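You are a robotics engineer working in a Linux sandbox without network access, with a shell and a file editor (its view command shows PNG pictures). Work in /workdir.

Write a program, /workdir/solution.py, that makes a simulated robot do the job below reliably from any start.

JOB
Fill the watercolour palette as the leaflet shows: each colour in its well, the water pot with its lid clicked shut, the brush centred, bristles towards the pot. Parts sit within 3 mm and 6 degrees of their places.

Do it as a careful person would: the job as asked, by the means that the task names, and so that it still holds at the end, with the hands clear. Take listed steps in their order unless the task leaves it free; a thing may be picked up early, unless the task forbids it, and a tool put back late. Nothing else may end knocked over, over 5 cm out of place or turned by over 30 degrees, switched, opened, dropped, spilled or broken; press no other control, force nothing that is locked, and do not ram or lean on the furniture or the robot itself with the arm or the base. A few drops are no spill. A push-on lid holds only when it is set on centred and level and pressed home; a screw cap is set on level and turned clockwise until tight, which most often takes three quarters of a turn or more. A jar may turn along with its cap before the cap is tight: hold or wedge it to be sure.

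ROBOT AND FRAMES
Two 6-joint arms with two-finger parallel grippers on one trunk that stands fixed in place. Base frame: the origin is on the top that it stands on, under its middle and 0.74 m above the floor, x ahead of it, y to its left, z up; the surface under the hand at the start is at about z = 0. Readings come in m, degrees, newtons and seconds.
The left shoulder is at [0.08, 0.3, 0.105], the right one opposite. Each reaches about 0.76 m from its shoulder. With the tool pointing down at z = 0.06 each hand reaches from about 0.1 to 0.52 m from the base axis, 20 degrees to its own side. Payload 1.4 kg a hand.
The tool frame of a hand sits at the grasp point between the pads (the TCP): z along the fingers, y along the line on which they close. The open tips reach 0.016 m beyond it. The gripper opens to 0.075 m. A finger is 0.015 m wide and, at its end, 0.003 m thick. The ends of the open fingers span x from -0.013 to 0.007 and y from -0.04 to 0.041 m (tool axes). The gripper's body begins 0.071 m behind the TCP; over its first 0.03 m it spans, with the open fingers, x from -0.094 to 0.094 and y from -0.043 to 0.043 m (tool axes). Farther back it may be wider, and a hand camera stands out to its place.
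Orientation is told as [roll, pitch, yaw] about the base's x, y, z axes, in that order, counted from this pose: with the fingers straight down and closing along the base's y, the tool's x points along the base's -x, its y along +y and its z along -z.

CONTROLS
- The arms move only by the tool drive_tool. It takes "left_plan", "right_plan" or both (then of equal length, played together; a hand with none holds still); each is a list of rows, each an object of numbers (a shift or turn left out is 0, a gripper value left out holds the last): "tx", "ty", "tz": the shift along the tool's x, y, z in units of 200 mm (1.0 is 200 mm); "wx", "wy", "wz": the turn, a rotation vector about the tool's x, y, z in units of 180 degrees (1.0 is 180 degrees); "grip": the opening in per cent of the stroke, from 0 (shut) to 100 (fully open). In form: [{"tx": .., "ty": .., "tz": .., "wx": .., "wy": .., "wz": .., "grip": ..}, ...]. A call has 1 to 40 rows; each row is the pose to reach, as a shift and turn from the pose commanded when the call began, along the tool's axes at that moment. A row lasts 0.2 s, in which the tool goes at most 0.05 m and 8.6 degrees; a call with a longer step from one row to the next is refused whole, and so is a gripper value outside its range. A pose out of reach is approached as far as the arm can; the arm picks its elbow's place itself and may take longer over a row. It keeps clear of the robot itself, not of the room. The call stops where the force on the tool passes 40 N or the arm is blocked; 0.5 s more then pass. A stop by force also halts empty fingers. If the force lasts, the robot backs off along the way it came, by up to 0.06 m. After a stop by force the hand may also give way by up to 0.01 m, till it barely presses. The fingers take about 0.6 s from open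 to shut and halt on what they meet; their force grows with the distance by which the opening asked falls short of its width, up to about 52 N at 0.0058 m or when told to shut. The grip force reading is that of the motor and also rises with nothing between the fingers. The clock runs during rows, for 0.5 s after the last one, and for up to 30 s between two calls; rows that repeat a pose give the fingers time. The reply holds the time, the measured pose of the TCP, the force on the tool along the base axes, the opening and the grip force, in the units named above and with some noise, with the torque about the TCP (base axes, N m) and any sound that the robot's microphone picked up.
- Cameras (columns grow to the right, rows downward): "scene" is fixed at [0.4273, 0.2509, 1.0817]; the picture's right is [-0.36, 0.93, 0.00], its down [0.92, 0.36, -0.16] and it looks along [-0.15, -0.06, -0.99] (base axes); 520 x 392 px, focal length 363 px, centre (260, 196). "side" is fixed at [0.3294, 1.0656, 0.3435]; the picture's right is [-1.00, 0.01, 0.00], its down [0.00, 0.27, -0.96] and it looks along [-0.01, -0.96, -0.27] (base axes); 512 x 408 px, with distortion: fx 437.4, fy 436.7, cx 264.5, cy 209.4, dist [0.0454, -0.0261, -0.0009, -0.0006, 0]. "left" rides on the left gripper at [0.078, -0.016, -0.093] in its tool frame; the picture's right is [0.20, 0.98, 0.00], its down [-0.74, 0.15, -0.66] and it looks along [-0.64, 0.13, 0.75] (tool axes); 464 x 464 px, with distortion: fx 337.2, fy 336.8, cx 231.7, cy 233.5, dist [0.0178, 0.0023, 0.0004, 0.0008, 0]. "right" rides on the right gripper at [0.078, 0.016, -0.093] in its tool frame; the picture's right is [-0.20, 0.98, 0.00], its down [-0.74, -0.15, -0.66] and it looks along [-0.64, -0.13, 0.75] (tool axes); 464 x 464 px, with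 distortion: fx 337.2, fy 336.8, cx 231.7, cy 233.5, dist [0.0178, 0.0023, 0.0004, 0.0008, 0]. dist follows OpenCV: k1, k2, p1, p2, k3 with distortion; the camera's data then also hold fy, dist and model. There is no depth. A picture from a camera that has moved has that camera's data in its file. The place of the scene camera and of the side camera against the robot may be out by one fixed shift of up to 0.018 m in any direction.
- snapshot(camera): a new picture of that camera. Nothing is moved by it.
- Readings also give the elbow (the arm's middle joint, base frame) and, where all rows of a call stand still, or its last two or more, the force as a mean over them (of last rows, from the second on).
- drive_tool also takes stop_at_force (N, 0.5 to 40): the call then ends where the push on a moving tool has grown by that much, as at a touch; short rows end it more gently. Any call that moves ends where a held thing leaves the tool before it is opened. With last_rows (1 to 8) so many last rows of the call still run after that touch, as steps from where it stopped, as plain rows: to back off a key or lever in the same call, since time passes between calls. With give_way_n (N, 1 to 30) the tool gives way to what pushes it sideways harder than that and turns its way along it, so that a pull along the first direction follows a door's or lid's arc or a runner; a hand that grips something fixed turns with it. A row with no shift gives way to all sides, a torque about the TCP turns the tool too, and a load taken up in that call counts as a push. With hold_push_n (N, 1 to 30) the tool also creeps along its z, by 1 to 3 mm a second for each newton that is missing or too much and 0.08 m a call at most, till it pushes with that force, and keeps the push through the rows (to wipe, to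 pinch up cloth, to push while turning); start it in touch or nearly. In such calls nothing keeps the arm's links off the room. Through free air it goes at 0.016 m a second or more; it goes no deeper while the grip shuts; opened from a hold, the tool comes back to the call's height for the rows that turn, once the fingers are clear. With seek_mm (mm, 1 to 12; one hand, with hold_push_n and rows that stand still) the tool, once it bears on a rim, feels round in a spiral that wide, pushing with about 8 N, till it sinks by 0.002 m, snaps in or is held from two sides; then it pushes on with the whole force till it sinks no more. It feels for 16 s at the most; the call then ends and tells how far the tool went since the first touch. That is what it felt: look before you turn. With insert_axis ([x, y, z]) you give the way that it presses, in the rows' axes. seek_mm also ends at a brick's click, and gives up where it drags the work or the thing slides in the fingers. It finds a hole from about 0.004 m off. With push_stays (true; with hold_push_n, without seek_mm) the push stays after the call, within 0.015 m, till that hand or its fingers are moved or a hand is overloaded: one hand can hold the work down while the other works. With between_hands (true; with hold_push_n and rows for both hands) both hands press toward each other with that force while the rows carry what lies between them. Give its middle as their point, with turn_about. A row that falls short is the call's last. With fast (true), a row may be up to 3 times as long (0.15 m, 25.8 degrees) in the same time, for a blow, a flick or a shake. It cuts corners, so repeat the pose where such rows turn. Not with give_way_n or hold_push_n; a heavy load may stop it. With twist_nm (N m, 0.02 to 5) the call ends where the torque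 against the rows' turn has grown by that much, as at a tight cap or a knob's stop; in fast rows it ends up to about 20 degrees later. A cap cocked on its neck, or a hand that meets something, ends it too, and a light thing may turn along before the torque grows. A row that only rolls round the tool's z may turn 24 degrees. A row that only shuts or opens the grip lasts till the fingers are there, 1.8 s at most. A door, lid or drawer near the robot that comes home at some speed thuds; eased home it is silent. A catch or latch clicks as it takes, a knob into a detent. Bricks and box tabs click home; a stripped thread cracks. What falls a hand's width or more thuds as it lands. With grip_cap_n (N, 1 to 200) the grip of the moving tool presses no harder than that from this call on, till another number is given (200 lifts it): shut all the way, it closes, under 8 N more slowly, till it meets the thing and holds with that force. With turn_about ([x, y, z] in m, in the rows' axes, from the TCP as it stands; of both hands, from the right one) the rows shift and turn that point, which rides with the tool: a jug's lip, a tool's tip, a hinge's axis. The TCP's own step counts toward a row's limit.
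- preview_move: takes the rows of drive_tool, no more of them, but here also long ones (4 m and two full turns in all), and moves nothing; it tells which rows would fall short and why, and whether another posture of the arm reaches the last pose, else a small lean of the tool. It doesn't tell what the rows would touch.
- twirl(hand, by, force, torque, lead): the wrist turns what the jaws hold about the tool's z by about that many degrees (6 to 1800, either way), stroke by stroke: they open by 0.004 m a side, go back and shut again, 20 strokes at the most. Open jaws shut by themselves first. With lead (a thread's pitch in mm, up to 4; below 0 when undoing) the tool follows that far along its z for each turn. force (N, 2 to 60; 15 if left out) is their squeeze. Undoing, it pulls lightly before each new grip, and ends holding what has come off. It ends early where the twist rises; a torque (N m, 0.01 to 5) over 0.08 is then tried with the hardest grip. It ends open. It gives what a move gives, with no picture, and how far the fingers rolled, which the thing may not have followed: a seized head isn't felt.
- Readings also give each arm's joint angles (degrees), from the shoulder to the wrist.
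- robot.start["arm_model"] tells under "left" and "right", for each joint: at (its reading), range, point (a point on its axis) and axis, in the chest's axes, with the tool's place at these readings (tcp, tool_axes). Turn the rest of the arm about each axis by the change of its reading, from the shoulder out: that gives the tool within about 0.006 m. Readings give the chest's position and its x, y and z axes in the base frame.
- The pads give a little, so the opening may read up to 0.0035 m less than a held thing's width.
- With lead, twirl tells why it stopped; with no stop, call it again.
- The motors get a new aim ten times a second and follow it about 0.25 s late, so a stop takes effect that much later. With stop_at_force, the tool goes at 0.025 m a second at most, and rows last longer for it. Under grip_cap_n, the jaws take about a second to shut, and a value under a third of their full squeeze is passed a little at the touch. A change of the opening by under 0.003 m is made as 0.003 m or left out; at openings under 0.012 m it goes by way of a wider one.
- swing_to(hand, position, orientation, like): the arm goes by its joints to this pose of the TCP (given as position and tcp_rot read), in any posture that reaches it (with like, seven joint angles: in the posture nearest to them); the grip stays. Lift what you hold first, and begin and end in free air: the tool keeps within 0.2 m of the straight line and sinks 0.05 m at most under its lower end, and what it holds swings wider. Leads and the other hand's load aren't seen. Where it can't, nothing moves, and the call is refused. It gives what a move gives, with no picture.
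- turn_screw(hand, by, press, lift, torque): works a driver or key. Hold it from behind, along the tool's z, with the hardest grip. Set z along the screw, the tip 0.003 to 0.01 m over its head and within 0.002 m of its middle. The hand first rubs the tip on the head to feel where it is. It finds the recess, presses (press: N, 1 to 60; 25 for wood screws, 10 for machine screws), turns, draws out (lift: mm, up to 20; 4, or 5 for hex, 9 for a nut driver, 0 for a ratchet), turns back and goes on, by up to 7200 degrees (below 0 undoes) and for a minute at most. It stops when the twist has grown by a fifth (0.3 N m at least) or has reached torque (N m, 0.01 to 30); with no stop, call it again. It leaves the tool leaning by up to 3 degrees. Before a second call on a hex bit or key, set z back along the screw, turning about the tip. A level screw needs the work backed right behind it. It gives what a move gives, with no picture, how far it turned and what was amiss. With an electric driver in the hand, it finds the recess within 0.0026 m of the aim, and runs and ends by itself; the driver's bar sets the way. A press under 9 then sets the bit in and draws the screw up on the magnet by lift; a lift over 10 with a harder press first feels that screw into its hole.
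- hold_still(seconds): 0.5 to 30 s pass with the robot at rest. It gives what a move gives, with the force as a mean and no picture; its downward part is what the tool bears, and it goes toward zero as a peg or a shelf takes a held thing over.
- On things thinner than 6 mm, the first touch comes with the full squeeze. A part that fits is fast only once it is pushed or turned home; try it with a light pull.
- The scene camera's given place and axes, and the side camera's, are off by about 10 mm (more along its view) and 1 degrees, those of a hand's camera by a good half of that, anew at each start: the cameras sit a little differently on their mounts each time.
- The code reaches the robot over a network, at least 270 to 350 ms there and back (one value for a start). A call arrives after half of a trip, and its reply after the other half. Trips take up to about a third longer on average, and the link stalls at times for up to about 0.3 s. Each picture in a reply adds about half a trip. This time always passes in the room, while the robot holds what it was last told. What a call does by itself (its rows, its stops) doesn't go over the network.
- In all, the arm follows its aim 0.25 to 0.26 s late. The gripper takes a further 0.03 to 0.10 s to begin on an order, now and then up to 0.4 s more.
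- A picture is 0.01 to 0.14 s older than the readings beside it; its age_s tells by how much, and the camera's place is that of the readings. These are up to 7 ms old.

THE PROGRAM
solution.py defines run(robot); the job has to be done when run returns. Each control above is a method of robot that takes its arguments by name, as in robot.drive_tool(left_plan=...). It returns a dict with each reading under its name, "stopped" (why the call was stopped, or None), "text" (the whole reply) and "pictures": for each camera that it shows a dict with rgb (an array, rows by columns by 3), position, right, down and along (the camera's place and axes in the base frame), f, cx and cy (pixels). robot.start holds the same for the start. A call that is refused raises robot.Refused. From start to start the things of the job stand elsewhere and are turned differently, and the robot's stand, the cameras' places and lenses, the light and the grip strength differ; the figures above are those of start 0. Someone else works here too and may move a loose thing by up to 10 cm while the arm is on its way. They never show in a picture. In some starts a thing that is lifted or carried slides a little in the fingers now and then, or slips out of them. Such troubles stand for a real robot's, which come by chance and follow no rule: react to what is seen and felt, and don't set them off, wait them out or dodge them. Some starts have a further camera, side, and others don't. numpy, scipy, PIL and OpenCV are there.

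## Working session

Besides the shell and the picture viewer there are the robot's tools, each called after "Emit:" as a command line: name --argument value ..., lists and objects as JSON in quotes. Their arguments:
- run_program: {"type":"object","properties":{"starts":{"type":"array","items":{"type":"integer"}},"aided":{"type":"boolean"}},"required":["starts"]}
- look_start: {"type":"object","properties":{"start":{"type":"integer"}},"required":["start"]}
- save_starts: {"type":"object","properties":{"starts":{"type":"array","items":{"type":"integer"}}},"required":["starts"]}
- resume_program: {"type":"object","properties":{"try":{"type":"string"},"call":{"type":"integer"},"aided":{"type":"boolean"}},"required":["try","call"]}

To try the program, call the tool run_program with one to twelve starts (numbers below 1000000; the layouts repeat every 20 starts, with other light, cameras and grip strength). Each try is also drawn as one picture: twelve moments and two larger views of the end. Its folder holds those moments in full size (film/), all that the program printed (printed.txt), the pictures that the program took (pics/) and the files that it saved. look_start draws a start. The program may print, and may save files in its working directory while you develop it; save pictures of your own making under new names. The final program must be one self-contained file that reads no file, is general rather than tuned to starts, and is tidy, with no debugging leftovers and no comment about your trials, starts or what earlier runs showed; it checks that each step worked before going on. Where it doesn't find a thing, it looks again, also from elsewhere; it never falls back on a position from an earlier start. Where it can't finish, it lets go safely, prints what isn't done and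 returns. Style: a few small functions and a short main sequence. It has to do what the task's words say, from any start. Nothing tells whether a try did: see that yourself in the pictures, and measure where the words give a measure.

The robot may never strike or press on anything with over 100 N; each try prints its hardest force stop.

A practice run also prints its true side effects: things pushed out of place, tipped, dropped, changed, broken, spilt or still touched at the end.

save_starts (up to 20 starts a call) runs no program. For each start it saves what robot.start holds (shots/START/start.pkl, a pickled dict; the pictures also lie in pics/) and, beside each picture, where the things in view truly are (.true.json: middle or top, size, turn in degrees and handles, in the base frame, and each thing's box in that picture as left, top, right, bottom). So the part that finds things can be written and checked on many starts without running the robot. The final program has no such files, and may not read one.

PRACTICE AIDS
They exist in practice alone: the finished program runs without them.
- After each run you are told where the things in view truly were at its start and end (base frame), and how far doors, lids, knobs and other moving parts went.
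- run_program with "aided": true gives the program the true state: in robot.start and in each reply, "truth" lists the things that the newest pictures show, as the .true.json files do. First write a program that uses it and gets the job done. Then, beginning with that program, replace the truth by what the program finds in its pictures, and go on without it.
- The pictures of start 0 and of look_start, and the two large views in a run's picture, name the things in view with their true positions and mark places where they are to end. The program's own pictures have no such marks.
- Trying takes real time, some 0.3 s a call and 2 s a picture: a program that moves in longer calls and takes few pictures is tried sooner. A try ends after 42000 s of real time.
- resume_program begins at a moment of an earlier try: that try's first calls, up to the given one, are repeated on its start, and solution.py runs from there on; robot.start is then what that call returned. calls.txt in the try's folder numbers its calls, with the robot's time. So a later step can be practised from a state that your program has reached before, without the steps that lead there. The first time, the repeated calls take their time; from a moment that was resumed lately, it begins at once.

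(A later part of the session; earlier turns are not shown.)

```bash
cd /workdir; cat src/e_world.py src/f_clear.py src/g_calibrate.py src/h_bench.py
```

```text
# ---------------------------------------------------------------- the things on the table

def lying(step, turns, *tilts):
    """Attitudes with some tilts about a thing's x and y, each at all headings."""
    return [turn(yaw * DEG * Z) @ turn(np.r_[tilt, 0] * DEG) for tilt in tilts for yaw in range(0, turns, step)]


def tilted_way(side, pivot, tilt, steps):
    """Poses that are shifted to one side and up (mm), and turned about a pivot by a share of a tilt (degrees)."""
    return [shift((side * aside + Z * up) * MM) @ about(pivot * MM, tilt * share * DEG) for aside, up, share in steps]


class Thing:
    """Something with an outline to find in pictures and convex hulls to keep clear of."""
    tone, hulls, pose = 'white', (), None
    spindle = np.zeros(3)  # the axis about which it is round, if any

    def __init__(self, name):
        self.name = name

    def solids(self):
        return [] if self.pose is None else [Solid(apply(self.pose, hull)) for hull in self.hulls]

    def covers(self, point):
        """Whether a point lies on the thing as seen from above."""
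        return any(solid.distance(np.r_[point[:2], solid.centre[2]]) < 6 * MM for solid in self.solids())


class Board(Thing):
    tone, hulls = 'grey', [box((640, 270, 30), -15 * Z)]

    def outline(self, eye):
        return frame((0, 0, 0), 640, 270, (40, 20), -1, 0, 0.02)


class Leaflet(Thing):
    hulls = [np.array([(x, y, z) for x in (-215, 215) for y, z in ((-100, 0), (52, 268), (100, 268), (100, 0))]) * MM]

    def outline(self, eye):
        a, b, c, d = (-210, -96, 2), (210, -96, 2), (210, 57, 265), (-210, 57, 265)
        return np.vstack([edge(a, b, Y, 30), edge(d, c, -Y, 30), edge(a, d, X, 20), edge(b, c, -X, 20)])


class Palette(Thing):
    hulls = [box((250, 150, 20), -10 * Z)] + [box((8, 17, 17), (x, -56, 8.5)) for x in (-40, 20)]
    rim = frame((0, 0, 0), 250, 150, (30, 18), -1, 0, 0.02)

    def __init__(self, parts):
        super().__init__('palette')
        self.parts = parts

    def outline(self, eye):
        return np.vstack([self.rim] + [part.mark() + np.r_[part.place[:3, 3], np.zeros(7)] for part in self.parts])


class Part(Thing):
    """A thing that belongs at a place in the palette's frame."""
    twins = [np.eye(4)]  # turns that leave it as it was
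    flips = [np.eye(4)]  # turns that leave only its shape as it was
    handle, bite = np.zeros(3), 9 * MM  # where it is taken, and how far down the fingers go
    distance, shade = 0.15, 0.18  # how far off to look at it, and how much its brightness varies
    slack, doubt = 0, (10, 10, 4, 10, 10, 10)  # how far a first guess of its pose may be out
    depth = 3.5 * MM  # how far over its seat it may still be when it is let go
    axis, play = Z, 3 * MM  # which of its axes must line up with its place, and how far aside it may sit

    def __init__(self, name, place=None, tint=None):
        super().__init__(name)
        self.place, self.tint, self.last_seen, self.done = place, tint, None, False

    def lose(self):
        if self.pose is not None:
            self.last_seen, self.pose = self.pose[:3, 3], None

    def mismatch(self, picture, T):
        """How unlike the part's colour the picture is at a pose, allowing for glare, shade and a colour cast."""
        tint, points = self.look_from(unit(apply(inv(T), picture.eye)))
        points = apply(T, points)[picture.shows(apply(T, points))]
        if len(points) < 4:
            return 2.0
        colour = picture.colour(points)
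        gain, oddness = self.lighting(picture, T, colour, tint)
        error, glare, shade = gain * colour - tint, 0.3 * np.subtract(250, tint), self.shade * np.array(tint)
        scatter = 100 * AXES + np.outer(glare, glare) + np.outer(shade, shade)
        return oddness + np.sqrt(error @ np.linalg.solve(scatter, error))

    def lighting(self, picture, T, colour, tint):
        """A gain that makes up for the light on it, and a cost for colour where it should be white or the reverse."""
        return 1, 0

    def look_from(self, side):
        """The colour that it shows to one side, and where."""
        return self.tint, self.face

    def mark(self):
        """What shows of its place on the palette."""
        return np.zeros((0, 10))

    def up(self):
        """Which of its sides lies uppermost, in its own frame."""
        return max(np.vstack([AXES, -AXES]), key=self.pose[2, :3].dot)

    def closings(self):
        """The directions in which the fingers can close on it, in its own frame."""
        return [axis for axis in np.vstack([AXES, -AXES]) if not axis @ self.up()]

    def extent(self, axis):
        return np.ptp(self.hulls[0] @ axis)

    def lands(self, up):
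        """How far from upright it comes to rest when it is let go with that side up."""
        planes = self.shape.planes
        return np.arccos(-planes[np.argmax(planes[:, :3] @ up / planes[:, 3]), 2])

    def shape(self):
        return Solid(self.hulls[0])

    def paths(self):
        """Chains of its poses, in the palette's frame, that lead it into its place."""
        return [[self.place @ step @ twin for step in way] for twin in self.twins for way in self.ways_in()]


class Pan(Part):
    hulls, twins, flips = [box(PAN_SIZE)], [np.eye(4), pose(turn(np.pi * Z))], [np.eye(4), pose(turn(np.pi * Y))]
    paint, groove = frame((0, 0, 6.7), 21.3, 33.3, (6, 9)), frame((0, 0, 6.9), 21.9, 33.9, (4, 6))
    rim, well = frame((0, 0, 7), 22.6, 34.6, (5, 7)), frame(-Z, 25.2, 37.2, (4, 5))
    face, shade = grid((-4, 0, 4), (-8, 0, 8), [7]) * MM, 0.1
    rests = lying(15, 180, (0, 0)) + lying(20, 360, (20, 0), (0, 25), (90, 0), (0, 90))

    def outline(self, eye):
        inner = [self.paint] if self.name != 'white pan' else [self.groove] * int(norm(eye) < 0.16)
        return np.vstack([tub_outline(eye)] + inner * int(unit(eye)[2] > 0.2))

    def lighting(self, picture, T, colour, tint):
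        across = self.rim[:, None, :3] + np.linspace(-0.7, 0.7, 5)[:, None] * MM * self.rim[:, None, 6:9]
        colours, blur = picture.sample(picture.pixels(apply(T, across))), 0.2 * norm(T[:3, 3] - picture.eye)
        white = np.percentile(colours[np.arange(len(colours)), colours.min(2).argmax(1)], 60, axis=0).clip(1)
        stained = max(0.8 - blur - white.min() / white.max(), 0)
        bare = max((colour / white).min() - 0.8 - blur, 0) * (tint not in (PAINTS['white'], PAINTS['yellow']))
        return (235 / white.mean() / (1 + blur)) ** 0.6, 20 * stained + 30 * bare

    def look_from(self, side):
        if side[2] > 0.2:
            return self.tint, self.face
        return PAINTS['white'], self.face * ([1, 1, -1] if side[2] < -0.2 else [0.5, 0.5, 0])

    def mark(self):
        return self.paint[1::2] if self.done else self.well

    def ways_in(self):
        """Dip one corner into the well, draw it into the well's corner, and lay the pan level."""
        for sides in grid((-1, 1), (-1, 1), [0]):
            yield tilted_way(sides, (sides - Z) * PAN_SIZE / 2, np.cross(Z, sides * [7.5, 5, 0]),
                             [(-2.6, 11, 1), (-2.6, 2.5, 1), (5, 2.5, 1), (5, 1, 0.2), (1, -1.5, 0)])


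class Round(Part):
    spindle, twins = Z, [level((0, 0, 0), yaw * DEG) for yaw in range(0, 360, 15)]

    def up(self):
        return unit(self.pose[2, :3] * ([0, 0, 1] if abs(self.pose[2, 2]) > 0.7 else [1, 1, 0]))

    def closings(self):
        return ring(16) if self.up()[2] else [side * np.cross(Z, self.up()) for side in (-1, 1)]


class Pot(Round):
    tone, hulls, bite, depth = 'grey', [drum(22, -18, 18)], 15 * MM, 5 * MM
    face, rests = ring(8) * 12 * MM + 18 * MM * Z, [AXES] + lying(15, 360, (15, 0), (90, 0))

    def outline(self, eye):
        blur = max(0.5, 4 * norm(eye))
        inside = [circle(17.9 * Z, 21.6 - blur, 36)] * int(eye[2] > 0)
        return np.vstack(drum_outline(eye, 21.6 + blur, 17.9, 1) + inside)

    def mark(self):
        return super().mark() if self.done else circle(-8 * Z, 22.8, 24)

    def ways_in(self):
        """Dip one side of its foot into the well, draw it against the wall, and stand the pot up."""
        for side in ring(4):
            yield tilted_way(side, 22 * side - 18 * Z, np.cross(Z, side) * 6,
                             [(-2.5, 15, 1), (-2.5, 6.5, 1), (5, 6.5, 1), (5, 3, 0.2), (1, 0, 0), (0, -5, 0)])


class Lid(Round):
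    tone, hulls, bite, depth = 'grey', [drum(25, -6, 6)], 9.5 * MM, 3.3 * MM
    face, rests = ring(8) * 15 * MM + 6 * MM * Z, [AXES] + lying(30, 360, (15, 0))

    def outline(self, eye):
        return np.vstack(drum_outline(eye, 25.1, 5.6, 0))

    def ways_in(self):
        """Hook one side of its skirt over the pot's rim, and lay the lid level."""
        for side in ring(4):
            yield tilted_way(side, 23 * side - 6 * Z, np.cross(Z, side) * 12,
                             [(4, 14, 1), (4, 0, 1), (-6, 0, 1), (-6, -1, 0.4), (-3, -3, 0), (0, -1, 0)])


class Brush(Part):
    tone, hulls, bite = 'red', [box((173, 11, 11))], 10.5 * MM
    face, rests = np.linspace(-55 * MM * X, 20 * MM * X, 9), lying(4, 360, (0, 0))
    axis, slack, doubt, distance = X, 0.1, (10, 10, 4, 2, 2, 5), 0.19
    spindle, play, handle = X, 1.8 * MM, -7 * MM * X

    def outline(self, eye):
        handle = ((-86.7, -61.5, (3, 5.45), 6), (-61.5, 38.3, (5.45, 5.45), 18))
        sides = [side for a, b, radii, count in handle for side in limb(a * X, b * X, radii, eye, count)]
        return np.vstack(sides + [band(-86.7, 3, eye, X, 1), band(38.3, 5.3, eye, -X, 1), band(58.5, 5, eye, X, 0)])

    def closings(self):
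        return [Y, -Y]

    def ways_in(self):
        yield [shift(up * MM * Z) for up in (17, 0)]


def all_parts():
    """The parts in the order of the leaflet's steps, each with its place."""
    pans = [Pan(f'{colour} pan', shift((well + Z) * MM), PAINTS[colour]) for colour, well in zip(PAINTS, WELLS)]
    return pans + [Pot('water pot', shift((POT_WELL + 8 * Z) * MM), (175, 173, 169)),
                   Lid('lid', shift((POT_WELL + 23 * Z) * MM), (108, 176, 169)),
                   Brush('brush', shift(np.array([1.4, -56, 10.5]) * MM), (200, 100, 85))]


# ---------------------------------------------------------------- keeping clear of them

def wire(corners, gap):
    """The corners, and points along all lines between them."""
    points = np.vstack([np.linspace(a, b, int(norm(a - b) / gap) + 2) for a, b in itertools.combinations(corners, 2)])
    return np.vstack([corners, points[np.unique((points / (0.6 * gap)).round(), axis=0, return_index=True)[1]]])


ARM_BASE = np.array([0.06, 0.3, 0])
RIGHT_BASE, RIGHT_REST = np.array([0.06, -0.3, 0]), np.array([0.24, -0.48, 0.14])
# The table, the trunk, the left arm's base and the right arm at rest.
FIXTURES = [Solid(corners) for corners in (
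    box((4000, 4000, 100), -50 * Z), drum(58, 0, 110), drum(52, 0, 170) + ARM_BASE,
    np.vstack([drum(32, 0, 800), drum(65, 0, 400) + RIGHT_BASE]),
    np.vstack([drum(65, 0, 400) + RIGHT_BASE, drum(80, -20, 260) + RIGHT_REST]))]
FLOOR = Solid(box((4000, 4000, 60)))  # the layer in which parts may lie unseen
BALL = unit(grid(*[(-1, 0, 1)] * 3))
FINGER_POINTS = np.vstack([wire(np.array(piece) * MM, gap * MM) for piece, gap in zip(FINGER_PIECES, (6, 16))])
BODY_POINTS = np.vstack([wire(box((108, 110, 26), (-42, 0, -78)), 30 * MM), drum(34, -190, -130) - 44 * MM * X,
                         np.linspace([-0.01, 0, -0.11], CAMERA, 8)])


def clearance(arm, T, opening, solids, load=np.zeros((0, 3))):
    """The least gap between the hand, with the points that it carries, and the solids."""
    finger = FINGER_POINTS + Y * opening / 2
    camera = arm.mount[:3, 3] + 19 * MM * BALL + 5 * MM * unit(CAMERA)
    wrist = apply(T @ inv(arm.chain.tool), arm.chain.wrist)
    motor = wrist + 0.055 * unit(np.cross(np.cross(Z, wrist - ARM_BASE), -T[:3, 2])) + 0.045 * BALL
    points = np.vstack([apply(T, np.vstack([finger, finger * [1, -1, 1], BODY_POINTS, camera, load])), motor])
    return min(solid.distance(points).min() for solid in solids if norm(solid.centre - T[:3, 3]) < solid.radius + 0.3)


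def outward(p):
    return unit((p - ARM_BASE) * [1, 1, 0])


def stance(p, lean, roll):
    """The tool's axes over a place: leaned away from the arm's base, then rolled."""
    return turn(heading(outward(p)) * Z) @ turn(-lean * DEG * Y) @ DOWN @ turn(roll * DEG * Z)


def exits(arm, T):
    """Postures above a pose, drawn in or leaned only as far as need be."""
    out, found = outward(T[:3, 3]), []
    for height in (0.012, 0.025, 0.045, 0.08, 0.13):
        options = sorted(grid((0, 15, 30, 50, 80, -20), (0, 7, 15, 30)), key=lambda c: abs(c[0]) + 2 * c[1])
        poses = (shift(height * Z - back * MM * out) @ about(T[:3, 3], lean * DEG * np.cross(out, Z)) @ T
                 for back, lean in options)
        found += [arm.joints(above) for above in itertools.islice(filter(arm.reaches, poses), 1)]
    return found


def route(arm, goal, opening, solids, load):
    """The shortest of some chains of postures that lead to a pose clear of the solids."""
    start, first, last = arm.tool, arm.angles, arm.joints(goal)
    ends = [(T[:3, 3], clearance(arm, T, opening, solids, load) - 2 * MM) for T in (start, goal)]

    @functools.cache
    def free(a, b, margin):
        for q in np.linspace(a, b, int(np.abs(np.subtract(b, a)).max() / (3 * DEG)) + 3)[1:]:
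            T = arm.true_pose(q)
            need = min([margin] + [gap + 0.25 * max(norm(T[:3, 3] - p) - 0.01, 0) for p, gap in ends])
            if clearance(arm, T, opening, solids, load) < need:
                return False
        return True

    hubs = [[np.r_[first[0] * a + last[0] * (1 - a), HUB, first[5] * b + last[5] * (1 - b)]]
            for a, b in grid((0, 0.5, 1), (0, 0.5, 1))]
    hubs += [[np.r_[0, HUB, q[5]] for q in (first, last)]]
    ups, downs = ([[]] + [[q] for q in exits(arm, T)] for T in (start, goal))
    paths = [[first] + up + hub + down + [last] for up in ups for hub in [[]] + hubs for down in downs]
    paths.sort(key=lambda path: norm(np.diff(path, axis=0) * [1, 1, 1, 0.5, 0.5, 0.2], axis=1).sum())
    for margin, path in itertools.product((13 * MM if len(load) else 20 * MM, 8 * MM, 2 * MM), paths):
        if all(free(tuple(a), tuple(b), margin) for a, b in zip(path, path[1:])):
            return path[1:]
    raise Trouble('there is no clear way for the arm')


def viewpoints(arm, target, solids, distance, roll=0, lean=0):
    """Poses from which the hand's camera looks steeply at a place, past the fingertips; the best come first."""
    options = []
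    for leaning, rolling, farther in grid(range(-10, 50, 10), range(-100, 101, 25), (0, 0.03, 0.07)):
        R = stance(target, leaning, rolling)
        for up, aside in ((14, 0), (0, 0), (16, 20), (16, -20)):
            ray = R @ arm.mount[:3, :3] @ turn(np.radians([up, aside, 0])) @ Z
            unwished = abs(rolling - roll) + abs(leaning - lean)
            cost = 60 * (1 + ray[2]) + 150 * farther + unwished / 6 - up / 5 + abs(aside)
            options.append((cost, pose(R, target - (distance + farther) * ray - R @ arm.mount[:3, 3])))
    for _, T in sorted(options, key=lambda option: option[0]):
        if arm.reaches(T) and arm.joints(T)[2] < ELBOW_FOLD and clearance(arm, T, STROKE, solids) > 25 * MM:
            yield T


# ---------------------------------------------------------------- calibration

def find_mount(arm):
    """Where the hand's camera sits against the fingers, from their outline in its picture."""
    picture, fingers = arm.look(), Thing('fingers')
    fingers.tone, fingers.outline = 'grey', lambda eye: finger_outline(arm.opening)
    picture.pose, picture.hand = pose(arm.told_mount[:3, :3], CAMERA), []
    guesses = [shift(depth * MM * picture.pose[:3, 2] + across * MM * picture.pose[:3, 0])
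               for depth in range(-21, 22, 3) for across in (-8, 0, 8)]
    T, score = picture.search(fingers, guesses, 0.02, (8, 8, 8, 0.4, 0.4, 0.4))
    print('offsets mount', score)  # dev
    if score < 0.5:
        raise Trouble('the hand does not see its fingers well enough')
    return inv(T) @ picture.pose


def fit_arm(arm, views, palette):
    """Joint offsets and camera mount that make all views agree on a level palette; gives its pose and the misfit."""
    mount = arm.mount

    def misfit(x):
        arm.offsets, arm.mount = x[:6], mount @ nudge(x[6:12])
        lying = level(np.r_[palette[:2, 3], PALETTE_TOP] + x[12:15], heading(palette[:, 0]) + x[15])
        return lying, np.array([between(arm.true_pose(q), lying @ inv(seen) @ inv(arm.mount)) for q, seen in views])

    spread = np.r_[np.array([0.2, 1.5, 1.5, 2, 2, 3]) * DEG, [0.5 * MM] * 3, [0.3 * DEG] * 3, 0.1, 0.1, 1.5 * MM, 1]
    noise = np.repeat([0.7 * MM, 0.2 * DEG], 3)
    best = least_squares(lambda x: np.r_[(misfit(x)[1] / noise).ravel(), x / spread], np.zeros(16),
                         x_scale=spread, loss='soft_l1')
    lying, errors = misfit(best.x)
    return lying, np.median(norm(errors[:, :3], axis=1))


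# ---------------------------------------------------------------- the arm among the things

TILTS = np.vstack([12 * ring(8), 24 * ring(8)])
STEEP = np.sin(24 * DEG)


def headings(p, step, turns=360):
    return [level(p, yaw * DEG) for yaw in range(0, turns, step)]


def levelled(T, height):
    return level(np.r_[T[:2, 3], height], heading(T[:, 0]))


def steep(part, eye):
    """Whether a part is seen steeply enough, as against its top and the table, for its edges to be trusted."""
    return min(unit(eye - part.pose[:3, 3])[2], unit(apply(inv(part.pose), eye)) @ part.up()) > STEEP


class Bench:
    """The arm, where the things are believed to be, and what the hand holds."""

    def __init__(self, robot):
        self.robot, self.arm, self.parts = robot, Arm(robot), all_parts()
        self.palette, self.board, self.leaflet = Palette(self.parts), Board('board'), Leaflet('leaflet')
        self.clutter, self.held, self.grasp, self.correction = [], None, None, np.eye(4)
        self.grasps_tried, self.ways_tried, self.misses = [], [], 0
        self.unsure = False  # whether things need to be looked over anew

    def solids(self, *left_out):
        things = [self.palette, self.board, self.leaflet] + self.parts
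        solids = [solid for thing in things if thing not in left_out for solid in thing.solids()]
        return FIXTURES + self.clutter + solids

    def set_palette(self, T):
        self.palette.pose, self.unsure = T, False
        for part in self.parts:
            if part.done:
                part.pose = T @ part.place

    def travel(self, goal, opening=None):
        """Go to a pose in free air, round everything that is known; slowly and low with a load."""
        load = apply(self.grasp, wire(self.held.hulls[0], 12 * MM)) if self.held else np.zeros((0, 3))
        path = route(self.arm, goal, max(self.arm.opening, opening or 0), self.solids(self.held) + [FLOOR], load)
        postures = self.arm.spaced(path, 0.014 if self.held else 0.03) + path[-1:]
        self.arm.play(postures, opening, slack=25 * MM if self.arm.adrift else 10 * MM)
        if self.arm.adrift:
            self.arm.swing(goal)

    def view(self, target, distance, roll=0, lean=0, opening=STROKE):
        """Take a picture of a place from above."""
        poses = viewpoints(self.arm, target, self.solids() + [FLOOR], distance, roll, lean)
        for T in itertools.islice(poses, 0, 25, 5):
            try:
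                self.travel(T, opening)
                return self.arm.look()
            except Trouble:
                continue
        raise Trouble('there is no place to look from')

    def spot(self, thing, picture, spread, turns=(), axes=AXES, firmness=1):
        """A thing's pose in a picture and its score: near where it was, unless it fits much better elsewhere."""
        picture.blockers = self.solids(thing, self.board)[len(FIXTURES):]
        near = picture.fit(thing, thing.pose, spread, axes)
        if near[1] > 0.7:
            return near
        spindle = thing.pose[:3, :3] @ thing.spindle
        turns = [vector - spindle * (spindle @ vector) for vector in np.reshape(turns, (-1, 3)) @ axes.T * DEG]
        guesses = [thing.pose] + [about(thing.pose[:3, 3], vector) @ thing.pose for vector in turns]
        far, score = picture.search(thing, guesses, 0.015, spread, axes)
        jump = norm(between(thing.pose, far) / np.repeat([MM, DEG], 3))
        return (far, score) if score > near[1] + 0.04 + 0.006 * firmness * jump else near

    def check_palette(self, picture):
        T, score = self.spot(self.palette, picture, (4, 4, 2, 0.5, 0.5, 1))
        self.unsure = score < 0.42
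        if self.unsure:
            raise Trouble('the palette is not where it was')
        self.set_palette(T)

    def sees(self, part, picture, spread=(3, 3, 2, 4, 4, 4)):
        """Whether a part lies about where it is thought to; it is then known more exactly."""
        T, score = self.spot(part, picture, spread, TILTS)
        T = T @ min(part.flips, key=lambda flip: part.mismatch(picture, T @ flip) + apart(flip, np.eye(4)))
        print('   mismatch', round(part.mismatch(picture, T), 1))  # dev
        if score < 0.43 or part.mismatch(picture, T) > 7:
            return False
        part.pose = levelled(T, T[2, 3]) if T[2, 2] > np.cos(4.5 * DEG) else T
        return True

    def follows(self, part, picture):
        """Whether a part may still lie where it is thought to; a flat view tells nothing against that."""
        return not steep(part, picture.eye) or self.sees(part, picture)

    def check_loose(self, part, picture):
        if not self.follows(part, picture):
            part.lose()
            raise Trouble(f'the {part.name} is not where it was')

    def release(self):
        part, self.held = self.held, None
        part.pose = self.arm.tool @ self.grasp
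        return part

    def feel_grip(self):
        """Whether a part is between the fingers; one that no longer is counts as lost."""
        if self.held and abs(self.arm.opening + MM - self.held.extent(self.grasp[1, :3])) > 4 * MM:
            self.release().lose()
        return self.held is not None

    def check_held(self, part, picture):
        """Find how the part sits between the fingers."""
        if not self.feel_grip():
            raise Trouble(f'the {part.name} is not between the fingers')
        tool = self.arm.tool
        part.pose = tool @ self.grasp
        if steep(part, picture.eye):
            swivels = np.outer(range(-35, 36, 10), Y)
            T, score = self.spot(part, picture, (1.5, 0.4, 1.5, 1, 3, 1), swivels, tool[:3, :3], firmness=2)
            if score > 0.4:
                part.pose, self.grasp = T, inv(tool) @ T
```

```bash
cd /workdir; cat src/i_survey.py src/j_plan.py
```

```text
# ---------------------------------------------------------------- finding the large things

PLAN = np.dstack(np.meshgrid(np.arange(0, 0.9, 0.002), np.arange(-0.4, 0.8, 0.002), [0.015], indexing='ij'))
ASIDE = [pose(stance(place, 0, 0), place) for place in np.array([[0.14, 0.46, 0.11], [0.17, 0.62, 0.14]])]


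def mounds(picture):
    """Corners of hulls round the large yellow things that lie about, such as a rag."""
    red, green, blue = np.moveaxis(picture.sample(picture.pixels(PLAN)), -1, 0)
    yellow = (green - blue - np.maximum(red - green, 0) > 32) & picture.shows(PLAN.reshape(-1, 3)).reshape(red.shape)
    large = cv2.morphologyEx(yellow.astype(np.uint8), cv2.MORPH_OPEN, np.ones((15, 15)))
    count, labels = cv2.connectedComponents(large)
    patches = [PLAN[labels == label] * [1, 1, 0] for label in range(1, count)]
    rims = [points[ConvexHull(points[:, :2]).vertices] for points in patches]
    return [np.vstack([rim, 0.6 * rim + 0.4 * rim.mean(0) + 0.05 * Z]) for rim in rims]


def overview(bench):
    """Move the arm aside and find the large things in the fixed camera's picture, which is returned."""
    for aside in ASIDE[::1 if bench.held else -1]:
        bench.travel(aside)
        scene = Picture(bench.robot.snapshot(camera='scene')['pictures']['scene'])
        scene.pose = bench.correction @ scene.pose
        guesses = headings((0.35, 0.15, PALETTE_TOP), 3)
        T, score = scene.search(bench.palette, guesses, 0.25, (30, 30, 25, 1, 1, 2), tries=12)
        print('palette', score)  # dev
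        if score > 0.4:
            bench.set_palette(levelled(T, PALETTE_TOP))
            scene.pose = bench.palette.pose @ inv(T) @ scene.pose
            furnish(bench, scene)
            if bench.board.pose is not None:
                return scene
    raise Trouble('the palette and its board are not in sight')


def furnish(bench, scene):
    """Place the board, the leaflet and any clutter."""
    for thing, height, away in ((bench.board, BOARD_TOP, 0), (bench.leaflet, 0, 0.25)):
        guesses = [T @ shift(away * Y) for T in headings(np.r_[bench.palette.pose[:2, 3], height], 2)]
        T, score = scene.search(thing, guesses, 0.15, (20, 20, 3, 0.3, 0.3, 2), tries=12)
        thing.pose = levelled(T, height) if score > 0.35 else thing.pose
        print(thing.name, score)  # dev
    scene.blockers = bench.leaflet.solids() + [Solid(apply(bench.palette.pose, box((270, 170, 40))))]
    bench.clutter = [Solid(corners) for corners in mounds(scene)]
    scene.blockers = bench.leaflet.solids() + FIXTURES[1:]


def calibrate(bench):
    """Look at the palette from several sides to learn where the hand truly is."""
    arm, palette, views = bench.arm, bench.palette, []
    if bench.leaflet.pose is not None:
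        padded = np.vstack([corner + 0.025 * BALL for corner in Leaflet.hulls[0]])
        bench.clutter.append(Solid(apply(bench.leaflet.pose, padded)))
    for aside, roll, lean, distance in ((0, 0, 0, 0.24), (50, -75, 0, 0.18), (50, 50, 20, 0.2), (-40, 100, 10, 0.18),
                                        (-40, -25, 30, 0.18), (0, -100, 10, 0.22), (-20, 25, -10, 0.18)):
        middle = palette.pose[:3, 3]
        picture = bench.view(middle + aside * MM * outward(middle), distance, roll, lean)
        guesses = [shift(up * Z) @ about(middle, yaw * DEG * Z) @ palette.pose
                   for yaw, up in grid(range(-6, 7, 2), (-0.01, 0, 0.01))]
        T, score = picture.search(palette, guesses, 0.05, (20, 20, 20, 4, 4, 4))
        print('calibration view', score)  # dev
        if score > 0.5:
            views.append((arm.angles, inv(picture.pose) @ T))
            palette.pose = levelled(T, PALETTE_TOP)
    if len(views) < 4:
        raise Trouble('the hand does not see the palette well enough')
    palette.pose, error = fit_arm(arm, views, palette.pose)
    print('offsets', np.degrees(arm.offsets), error)  # dev
    if error > 4 * MM:
        raise Trouble('the views of the palette do not agree')


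def get_ready(bench):
    """Park the right arm, find the large things, and line up the two cameras and the left arm."""
    arm = bench.arm
    arm.call('swing_to', hand='right', position=RIGHT_REST.tolist(), orientation=[0, -5, -45])
    arm.swing(shift(0.03 * Z) @ arm.tool)
    arm.mount = find_mount(arm)
    overview(bench)
    seen = bench.palette.pose
    calibrate(bench)
    bench.correction = bench.palette.pose @ inv(seen)


# ---------------------------------------------------------------- finding the parts

TABLE = grid(np.arange(0.03, 0.75, 0.05), np.arange(-0.3, 0.75, 0.05), [0.015])
PROBES = [(Pan('white pan'), 0.88), (Pan('pan'), 1), (Pot('pot'), 1), (Lid('lid'), 1), (Brush('brush'), 1)]
UNLIKE = 13  # the cost from which on a sighting is not taken for a part


def blobs(picture, least):
    """Places within reach that have edges on all sides as seen from above, the plainest first."""
    plan = cv2.GaussianBlur(picture.sample(picture.pixels(PLAN)), (0, 0), 0.8)
    slope, walls = np.stack(np.gradient(plan, axis=(0, 1)), -1), []
    for x, y, _ in ring(12):
        wall = np.maximum(norm(slope @ [x, y], axis=2) - 0.6 * norm(slope @ [y, -x], axis=2), 0)
        walls.append(np.max([np.roll(wall, (round(r * x), round(r * y)), (0, 1)) for r in range(2, 14)], 0))
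    enclosed = cv2.GaussianBlur(np.exp(np.log1p(walls).mean(0)), (0, 0), 3)
    peaks = (enclosed == cv2.dilate(enclosed, np.ones((15, 15)))) & (enclosed > least)
    points = PLAN[peaks][np.argsort(-enclosed[peaks])]
    return [p for p in points[picture.shows(points)] if 0.09 < norm(p - ARM_BASE) < 0.69]


def ground(bench, eye, point):
    """The place on the pot, the palette, the board or the table where a thing lies that is seen through a point."""
    pots = [(POT_TOP, part) for part in bench.parts if part.done and isinstance(part, Pot)]
    for top, thing in pots + [(PALETTE_TOP, bench.palette), (BOARD_TOP, bench.board), (MM, None)]:
        foot = eye + (point - eye) * (top + 0.01 - eye[2]) / (point[2] - eye[2]) - 0.01 * Z
        if thing is None or any(solid.distance(foot - 5 * MM * Z) < 0 for solid in thing.solids()):
            return foot


def sightings(bench, picture, scene, points, wanted):
    """What the things at some points of a picture could be: a part, its pose and a cost for each guess."""
    found = []
    for probe, weight in PROBES:
        parts = [part for part in wanted if type(part) is type(probe)]
        for point in points[:1 if isinstance(probe, Brush) else None] * bool(parts):
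            foot = ground(bench, picture.eye, point)
            guesses = [pose(R, foot + Z * probe.extent(R[2]) / 2) for R in probe.rests]
            T, score = picture.search(probe, guesses, 0.6 * probe.extent(Y) + probe.slack, probe.doubt, tries=3)
            score *= weight * min(0.2 + picture.shows(apply(T, picture.trace(probe.outline, T)[0][:, :3])).mean(), 1)
            for part, flip in itertools.product(parts * int(score > 0.5), probe.flips):
                cost = 15 * (0.8 - score) + 10 * norm(T[:3, 3] - picture.eye) + 4 * np.sqrt(abs(1 - (T @ flip)[2, 2]))
                found.append((part, T @ flip, cost + part.mismatch(picture, T @ flip) + part.mismatch(scene, T @ flip)))
    return found


def match(found, wanted):
    """Give each part one sighting, no two of them at the same place, in the cheapest way; returns the costs."""
    places, best = [], {}
    for part, T, cost in sorted(found, key=lambda sighting: sighting[2]):
        if all(norm(T[:3, 3] - p) > 0.02 for p in places):
            places.append(T[:3, 3])
        best.setdefault((part, np.argmin([norm(T[:3, 3] - p) for p in places])), (cost, T))
    options = [[best.get((part, i), (UNLIKE, None)) for i in range(len(places) + len(wanted))] for part in wanted]
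    costs = {}
    for row, column in zip(*linear_sum_assignment([[cost for cost, _ in line] for line in options])):
        costs[wanted[row]], wanted[row].pose = options[row][column]
    return costs


class Search:
    """A search with the hand's camera for all parts but some known ones."""

    def __init__(self, bench, scene, known):
        self.bench, self.scene, self.known, self.found, self.costs = bench, scene, known, [], {}
        self.wanted = [part for part in bench.parts if part not in known]
        for part in self.wanted:
            part.lose()

    def look_at(self, target, roll):
        """Look round a place; gives a test of what other places that picture has shown well."""
        try:
            picture = self.bench.view(target, 0.17, roll)
        except Trouble:
            return lambda p: False
        picture.blockers = self.scene.blockers
        near = [p for p in [target] + blobs(picture, 14) if norm(p - picture.eye) < 0.3]
        for part, T, cost in sightings(self.bench, picture, self.scene, near, self.wanted):
            if all(norm(T[:3, 3] - other.pose[:3, 3]) > 0.011 for other in self.known):
                self.found.append((part, T, cost))
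        self.costs = match(self.found, self.wanted)
        return lambda p: norm(p - picture.eye) < 0.23 and picture.shows(p + 0.03 * ring(4)).all()

    def comb(self, points, roll, limit):
        """Look at one place after another until all parts are found for less than a cost."""
        while True:
            sure = self.known + [part for part, cost in self.costs.items() if cost < limit]
            points = [p for p in points if not any(part.covers(p) for part in sure)]
            if not points or len(sure) == len(self.bench.parts):
                return
            shown = self.look_at(points[0], roll)
            points = [p for p in points[1:] if not shown(p)]


def take_stock(bench):
    """Find the parts that are not where they were thought to be.

    Look first where they were last seen, then where the fixed camera shows something, then everywhere.
    """
    scene = overview(bench)
    if bench.held:
        return
    board, = bench.board.solids()
    hints = [p for p in blobs(scene, 10) if board.distance(p) < 0.25][:30]
    everywhere = [p for p in TABLE if 0.1 < norm(p - ARM_BASE) < 0.67 and board.distance(p) < 0.2]
    search = Search(bench, scene, [part for part in bench.parts if part.done or any(map(part.covers, hints))])
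    for part in search.wanted:
        if part.last_seen is not None and search.costs.get(part, UNLIKE) > 8:
            search.look_at(part.last_seen, 0)
    search.comb(hints, 0, 8)
    search.comb(hints, 70, 10.5)
    search.comb(sorted(everywhere, key=board.distance), -40, UNLIKE)
    print('stock', {part.name: round(float(cost), 1) for part, cost in search.costs.items()})  # dev


# ---------------------------------------------------------------- planning grasps
# A grasp is the part's pose in the tool's frame. Costs are in rough points of risk.

TIP = np.array([0.5, 0, 16]) * MM
DETOUR = 25  # the cost of setting a part down and taking it anew
TOO_HARD = 35  # the cost from which on a way in is not tried
ASKEW = [(0, 0)] + [pair for degrees in (10, -10, 20, -20) for pair in ((degrees, 0), (0, degrees))]


def backed(T, distance):
    """A pose of the tool drawn back between upward and its own axis."""
    return shift(distance * unit(Z - T[:3, 2])) @ T


def cheapest(plans, costs):
    """The least total cost and its plan. A plan's costs come one by one, and only while they can still matter."""
    queue = [(0, index, plan, costs(plan)) for index, plan in enumerate(plans)]
    while queue and queue[0][0] < np.inf:
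        total, index, plan, pending = queue[0]
        cost = next(pending, None)
        if cost is None:
            return total, plan
        heapq.heapreplace(queue, (total + cost, index, plan, pending))
    return np.inf, None


def strain(arm, poses, opening, solids):
    """A cost for poses of the tool that are near the joints' limits or near the solids."""
    if not all(arm.reaches(T) for T in poses):
        return np.inf
    gap = min(clearance(arm, T, opening, solids) for T in poses)
    _, _, elbow, _, _, roll = np.abs([arm.joints(T) for T in poses]).max(0) / DEG
    return np.inf if gap < -2 * MM else max(5 - gap / MM, 0) ** 2 / 2 + (roll / 80) ** 2 + max(elbow - 130, 0) / 3


def cramp(arm, poses):
    """A cost for poses of the tool where the robot might halt it for being too near to its own body."""
    last = poses[-1]
    if arm.joints(last)[2] < ELBOW_FOLD - 3 * DEG and norm(last[:2, 3]) > 0.22:
        return 0
    if not arm.allows(poses):
        return np.inf
    return 0 if arm.allows(poses + [shift(-8 * MM * Z - 6 * MM * outward(last[:3, 3])) @ last]) else 15


def best_way_in(bench, part, grasp):
    """The cost of the easiest way into the part's place, and its poses along it in the palette's frame."""
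    solids, opening = bench.solids(part), part.extent(grasp[1, :3]) + 7 * MM
    steepness = unit(apply(inv(grasp), bench.arm.mount[:3, 3]))[2]

    def costs(path):
        first, last = (bench.palette.pose @ T @ inv(grasp) for T in (path[0], path[-1]))
        failed = sum(norm(T[:3, 3] - path[0][:3, 3]) < MM for T in bench.ways_tried)
        pivoting = max(0.1 - abs(first[2, 1]), 0)
        yield 10 * (1 + first[2, 2]) + 3 * failed + 60 * pivoting + 60 * max(0.55 - steepness, 0)
        poses = [backed(first, 0.025), first, backed(last, 6 * MM)]
        yield strain(bench.arm, poses, opening, solids)
        yield cramp(bench.arm, poses)

    return cheapest(part.paths if steepness > STEEP else [], costs)


def free_places(bench):
    """The roomiest places on the board within easy reach."""
    places = apply(bench.board.pose, grid(np.arange(-280, 281, 20), np.arange(-100, 101, 20), [0]) * MM)
    room = np.min([solid.distance(places + 8 * MM * Z) for solid in bench.solids(bench.board, bench.held)[1:]], 0)
    return places[np.argsort(0.2 * np.abs(norm(places - ARM_BASE, axis=1) - 0.35) - np.minimum(room, 0.07))[:30:6]]


def best_way_down(bench, part, grasp):
    """The cost of setting the part down so that it lies more as it should, and its pose there."""
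    solids, others = bench.solids(part), bench.solids(part, bench.board)[1:]
    goal, outline, plans = bench.palette.pose @ part.place, wire(part.hulls[0], 12 * MM), []
    places = free_places(bench)
    for lean in range(-40, 41, 10):
        R, *near = (DOWN @ turn((lean + more) * DEG * Y) @ grasp[:3, :3] for more in (0, -12, 12))
        drop = part.extent(R[2]) / 2
        cost = DETOUR + abs(lean) / 5 + 12 * max(part.lands(other[2]) for other in near) + 300 * drop
        plans += [(cost, T @ pose(R, drop * Z)) for place in places for T in headings(place, 20)]

    def costs(plan):
        cost, T = plan
        yield cost + 5 * min(apart(T, goal @ twin) for twin in part.twins[:2])
        points, poses = apply(T, outline), [backed(T @ inv(grasp), back) for back in (0.035, 0)]
        on_board = np.abs(apply(inv(bench.board.pose), points)[:, :2] / [0.315, 0.13]).max() < 1
        yield 0 if on_board and min(solid.distance(points).min() for solid in others) > 0.015 else np.inf
        yield strain(bench.arm, poses, part.extent(grasp[1, :3]) + 8 * MM, solids)
        yield cramp(bench.arm, poses)

    cost, plan = cheapest(plans, costs)
    return cost, plan and plan[1]


def grasp_for(part, closing, lean, yaw=0, tilt=0, shy=0):
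    """The grasp of fingers that close one way and lean about it; they may stand askew, and shy of their full bite."""
    up, across = part.up(), part.closings()[closing]
    R = turn(np.radians([tilt, 0, yaw])) @ turn(lean * DEG * Y)
    lowest = ((FINGER[:3] * [MM, 0, MM] - TIP) @ R[2]).max() - abs(R[2, 1]) * part.extent(across) / 4
    down = part.bite - lowest + (5 - 5 * np.cos(lean * DEG) - shy) * MM
    tip = pose(np.c_[np.cross(up, across), across, -up] @ R, part.handle + (part.extent(up) / 2 - down) * up)
    return shift(TIP) @ inv(tip)


def choose_grasp(bench, part):
    """The best way to take a part where it lies: the grasp to aim at, the one that it gives, and the opening."""
    solids, widths = bench.solids(part), [part.extent(across) / MM for across in part.closings()]

    @functools.cache
    def onward(way, closing, lean):
        return way(bench, part, grasp_for(part, closing, lean))[0]

    def shape(closing, lean, askew, shy, spare):
        aim = grasp_for(part, closing, lean, *askew, shy)
        return aim, grasp_for(part, closing, lean), min(part.extent(aim[1, :3]) + spare * MM, STROKE)

    def costs(plan):
        closing, lean, (yaw, tilt), shy, spare = plan
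        shallow = shy + abs(tilt) * DEG * widths[closing] / 4
        yield abs(lean) / 5 + yaw ** 2 / 50 + abs(tilt) / 2.5 + 0.8 * shallow ** 2 + 60 / spare - 3
        way_in = onward(best_way_in, closing, lean)
        yield min(way_in, DETOUR)
        aim, _, opening = shape(*plan)
        poses = [backed(part.pose @ inv(aim), back) for back in (0.03, 0.01, 0)]
        failed = sum(apart(poses[-1], T) < 25 * DEG for T in bench.grasps_tried)
        yield strain(bench.arm, poses, opening, solids) + 4 * failed
        if way_in > DETOUR:
            yield (way_in if way_in < TOO_HARD else onward(best_way_down, closing, lean)) - DETOUR
        yield cramp(bench.arm, poses)

    cost, plan = cheapest(itertools.product(range(len(widths)), range(-70, 71, 5), ASKEW, (0, 3), (20, 14, 9)), costs)
    print('take', part.name, round(cost, 1), plan)  # dev
    if cost == np.inf:
        raise Trouble(f'there is no way to take the {part.name}')
    return shape(*plan)
```

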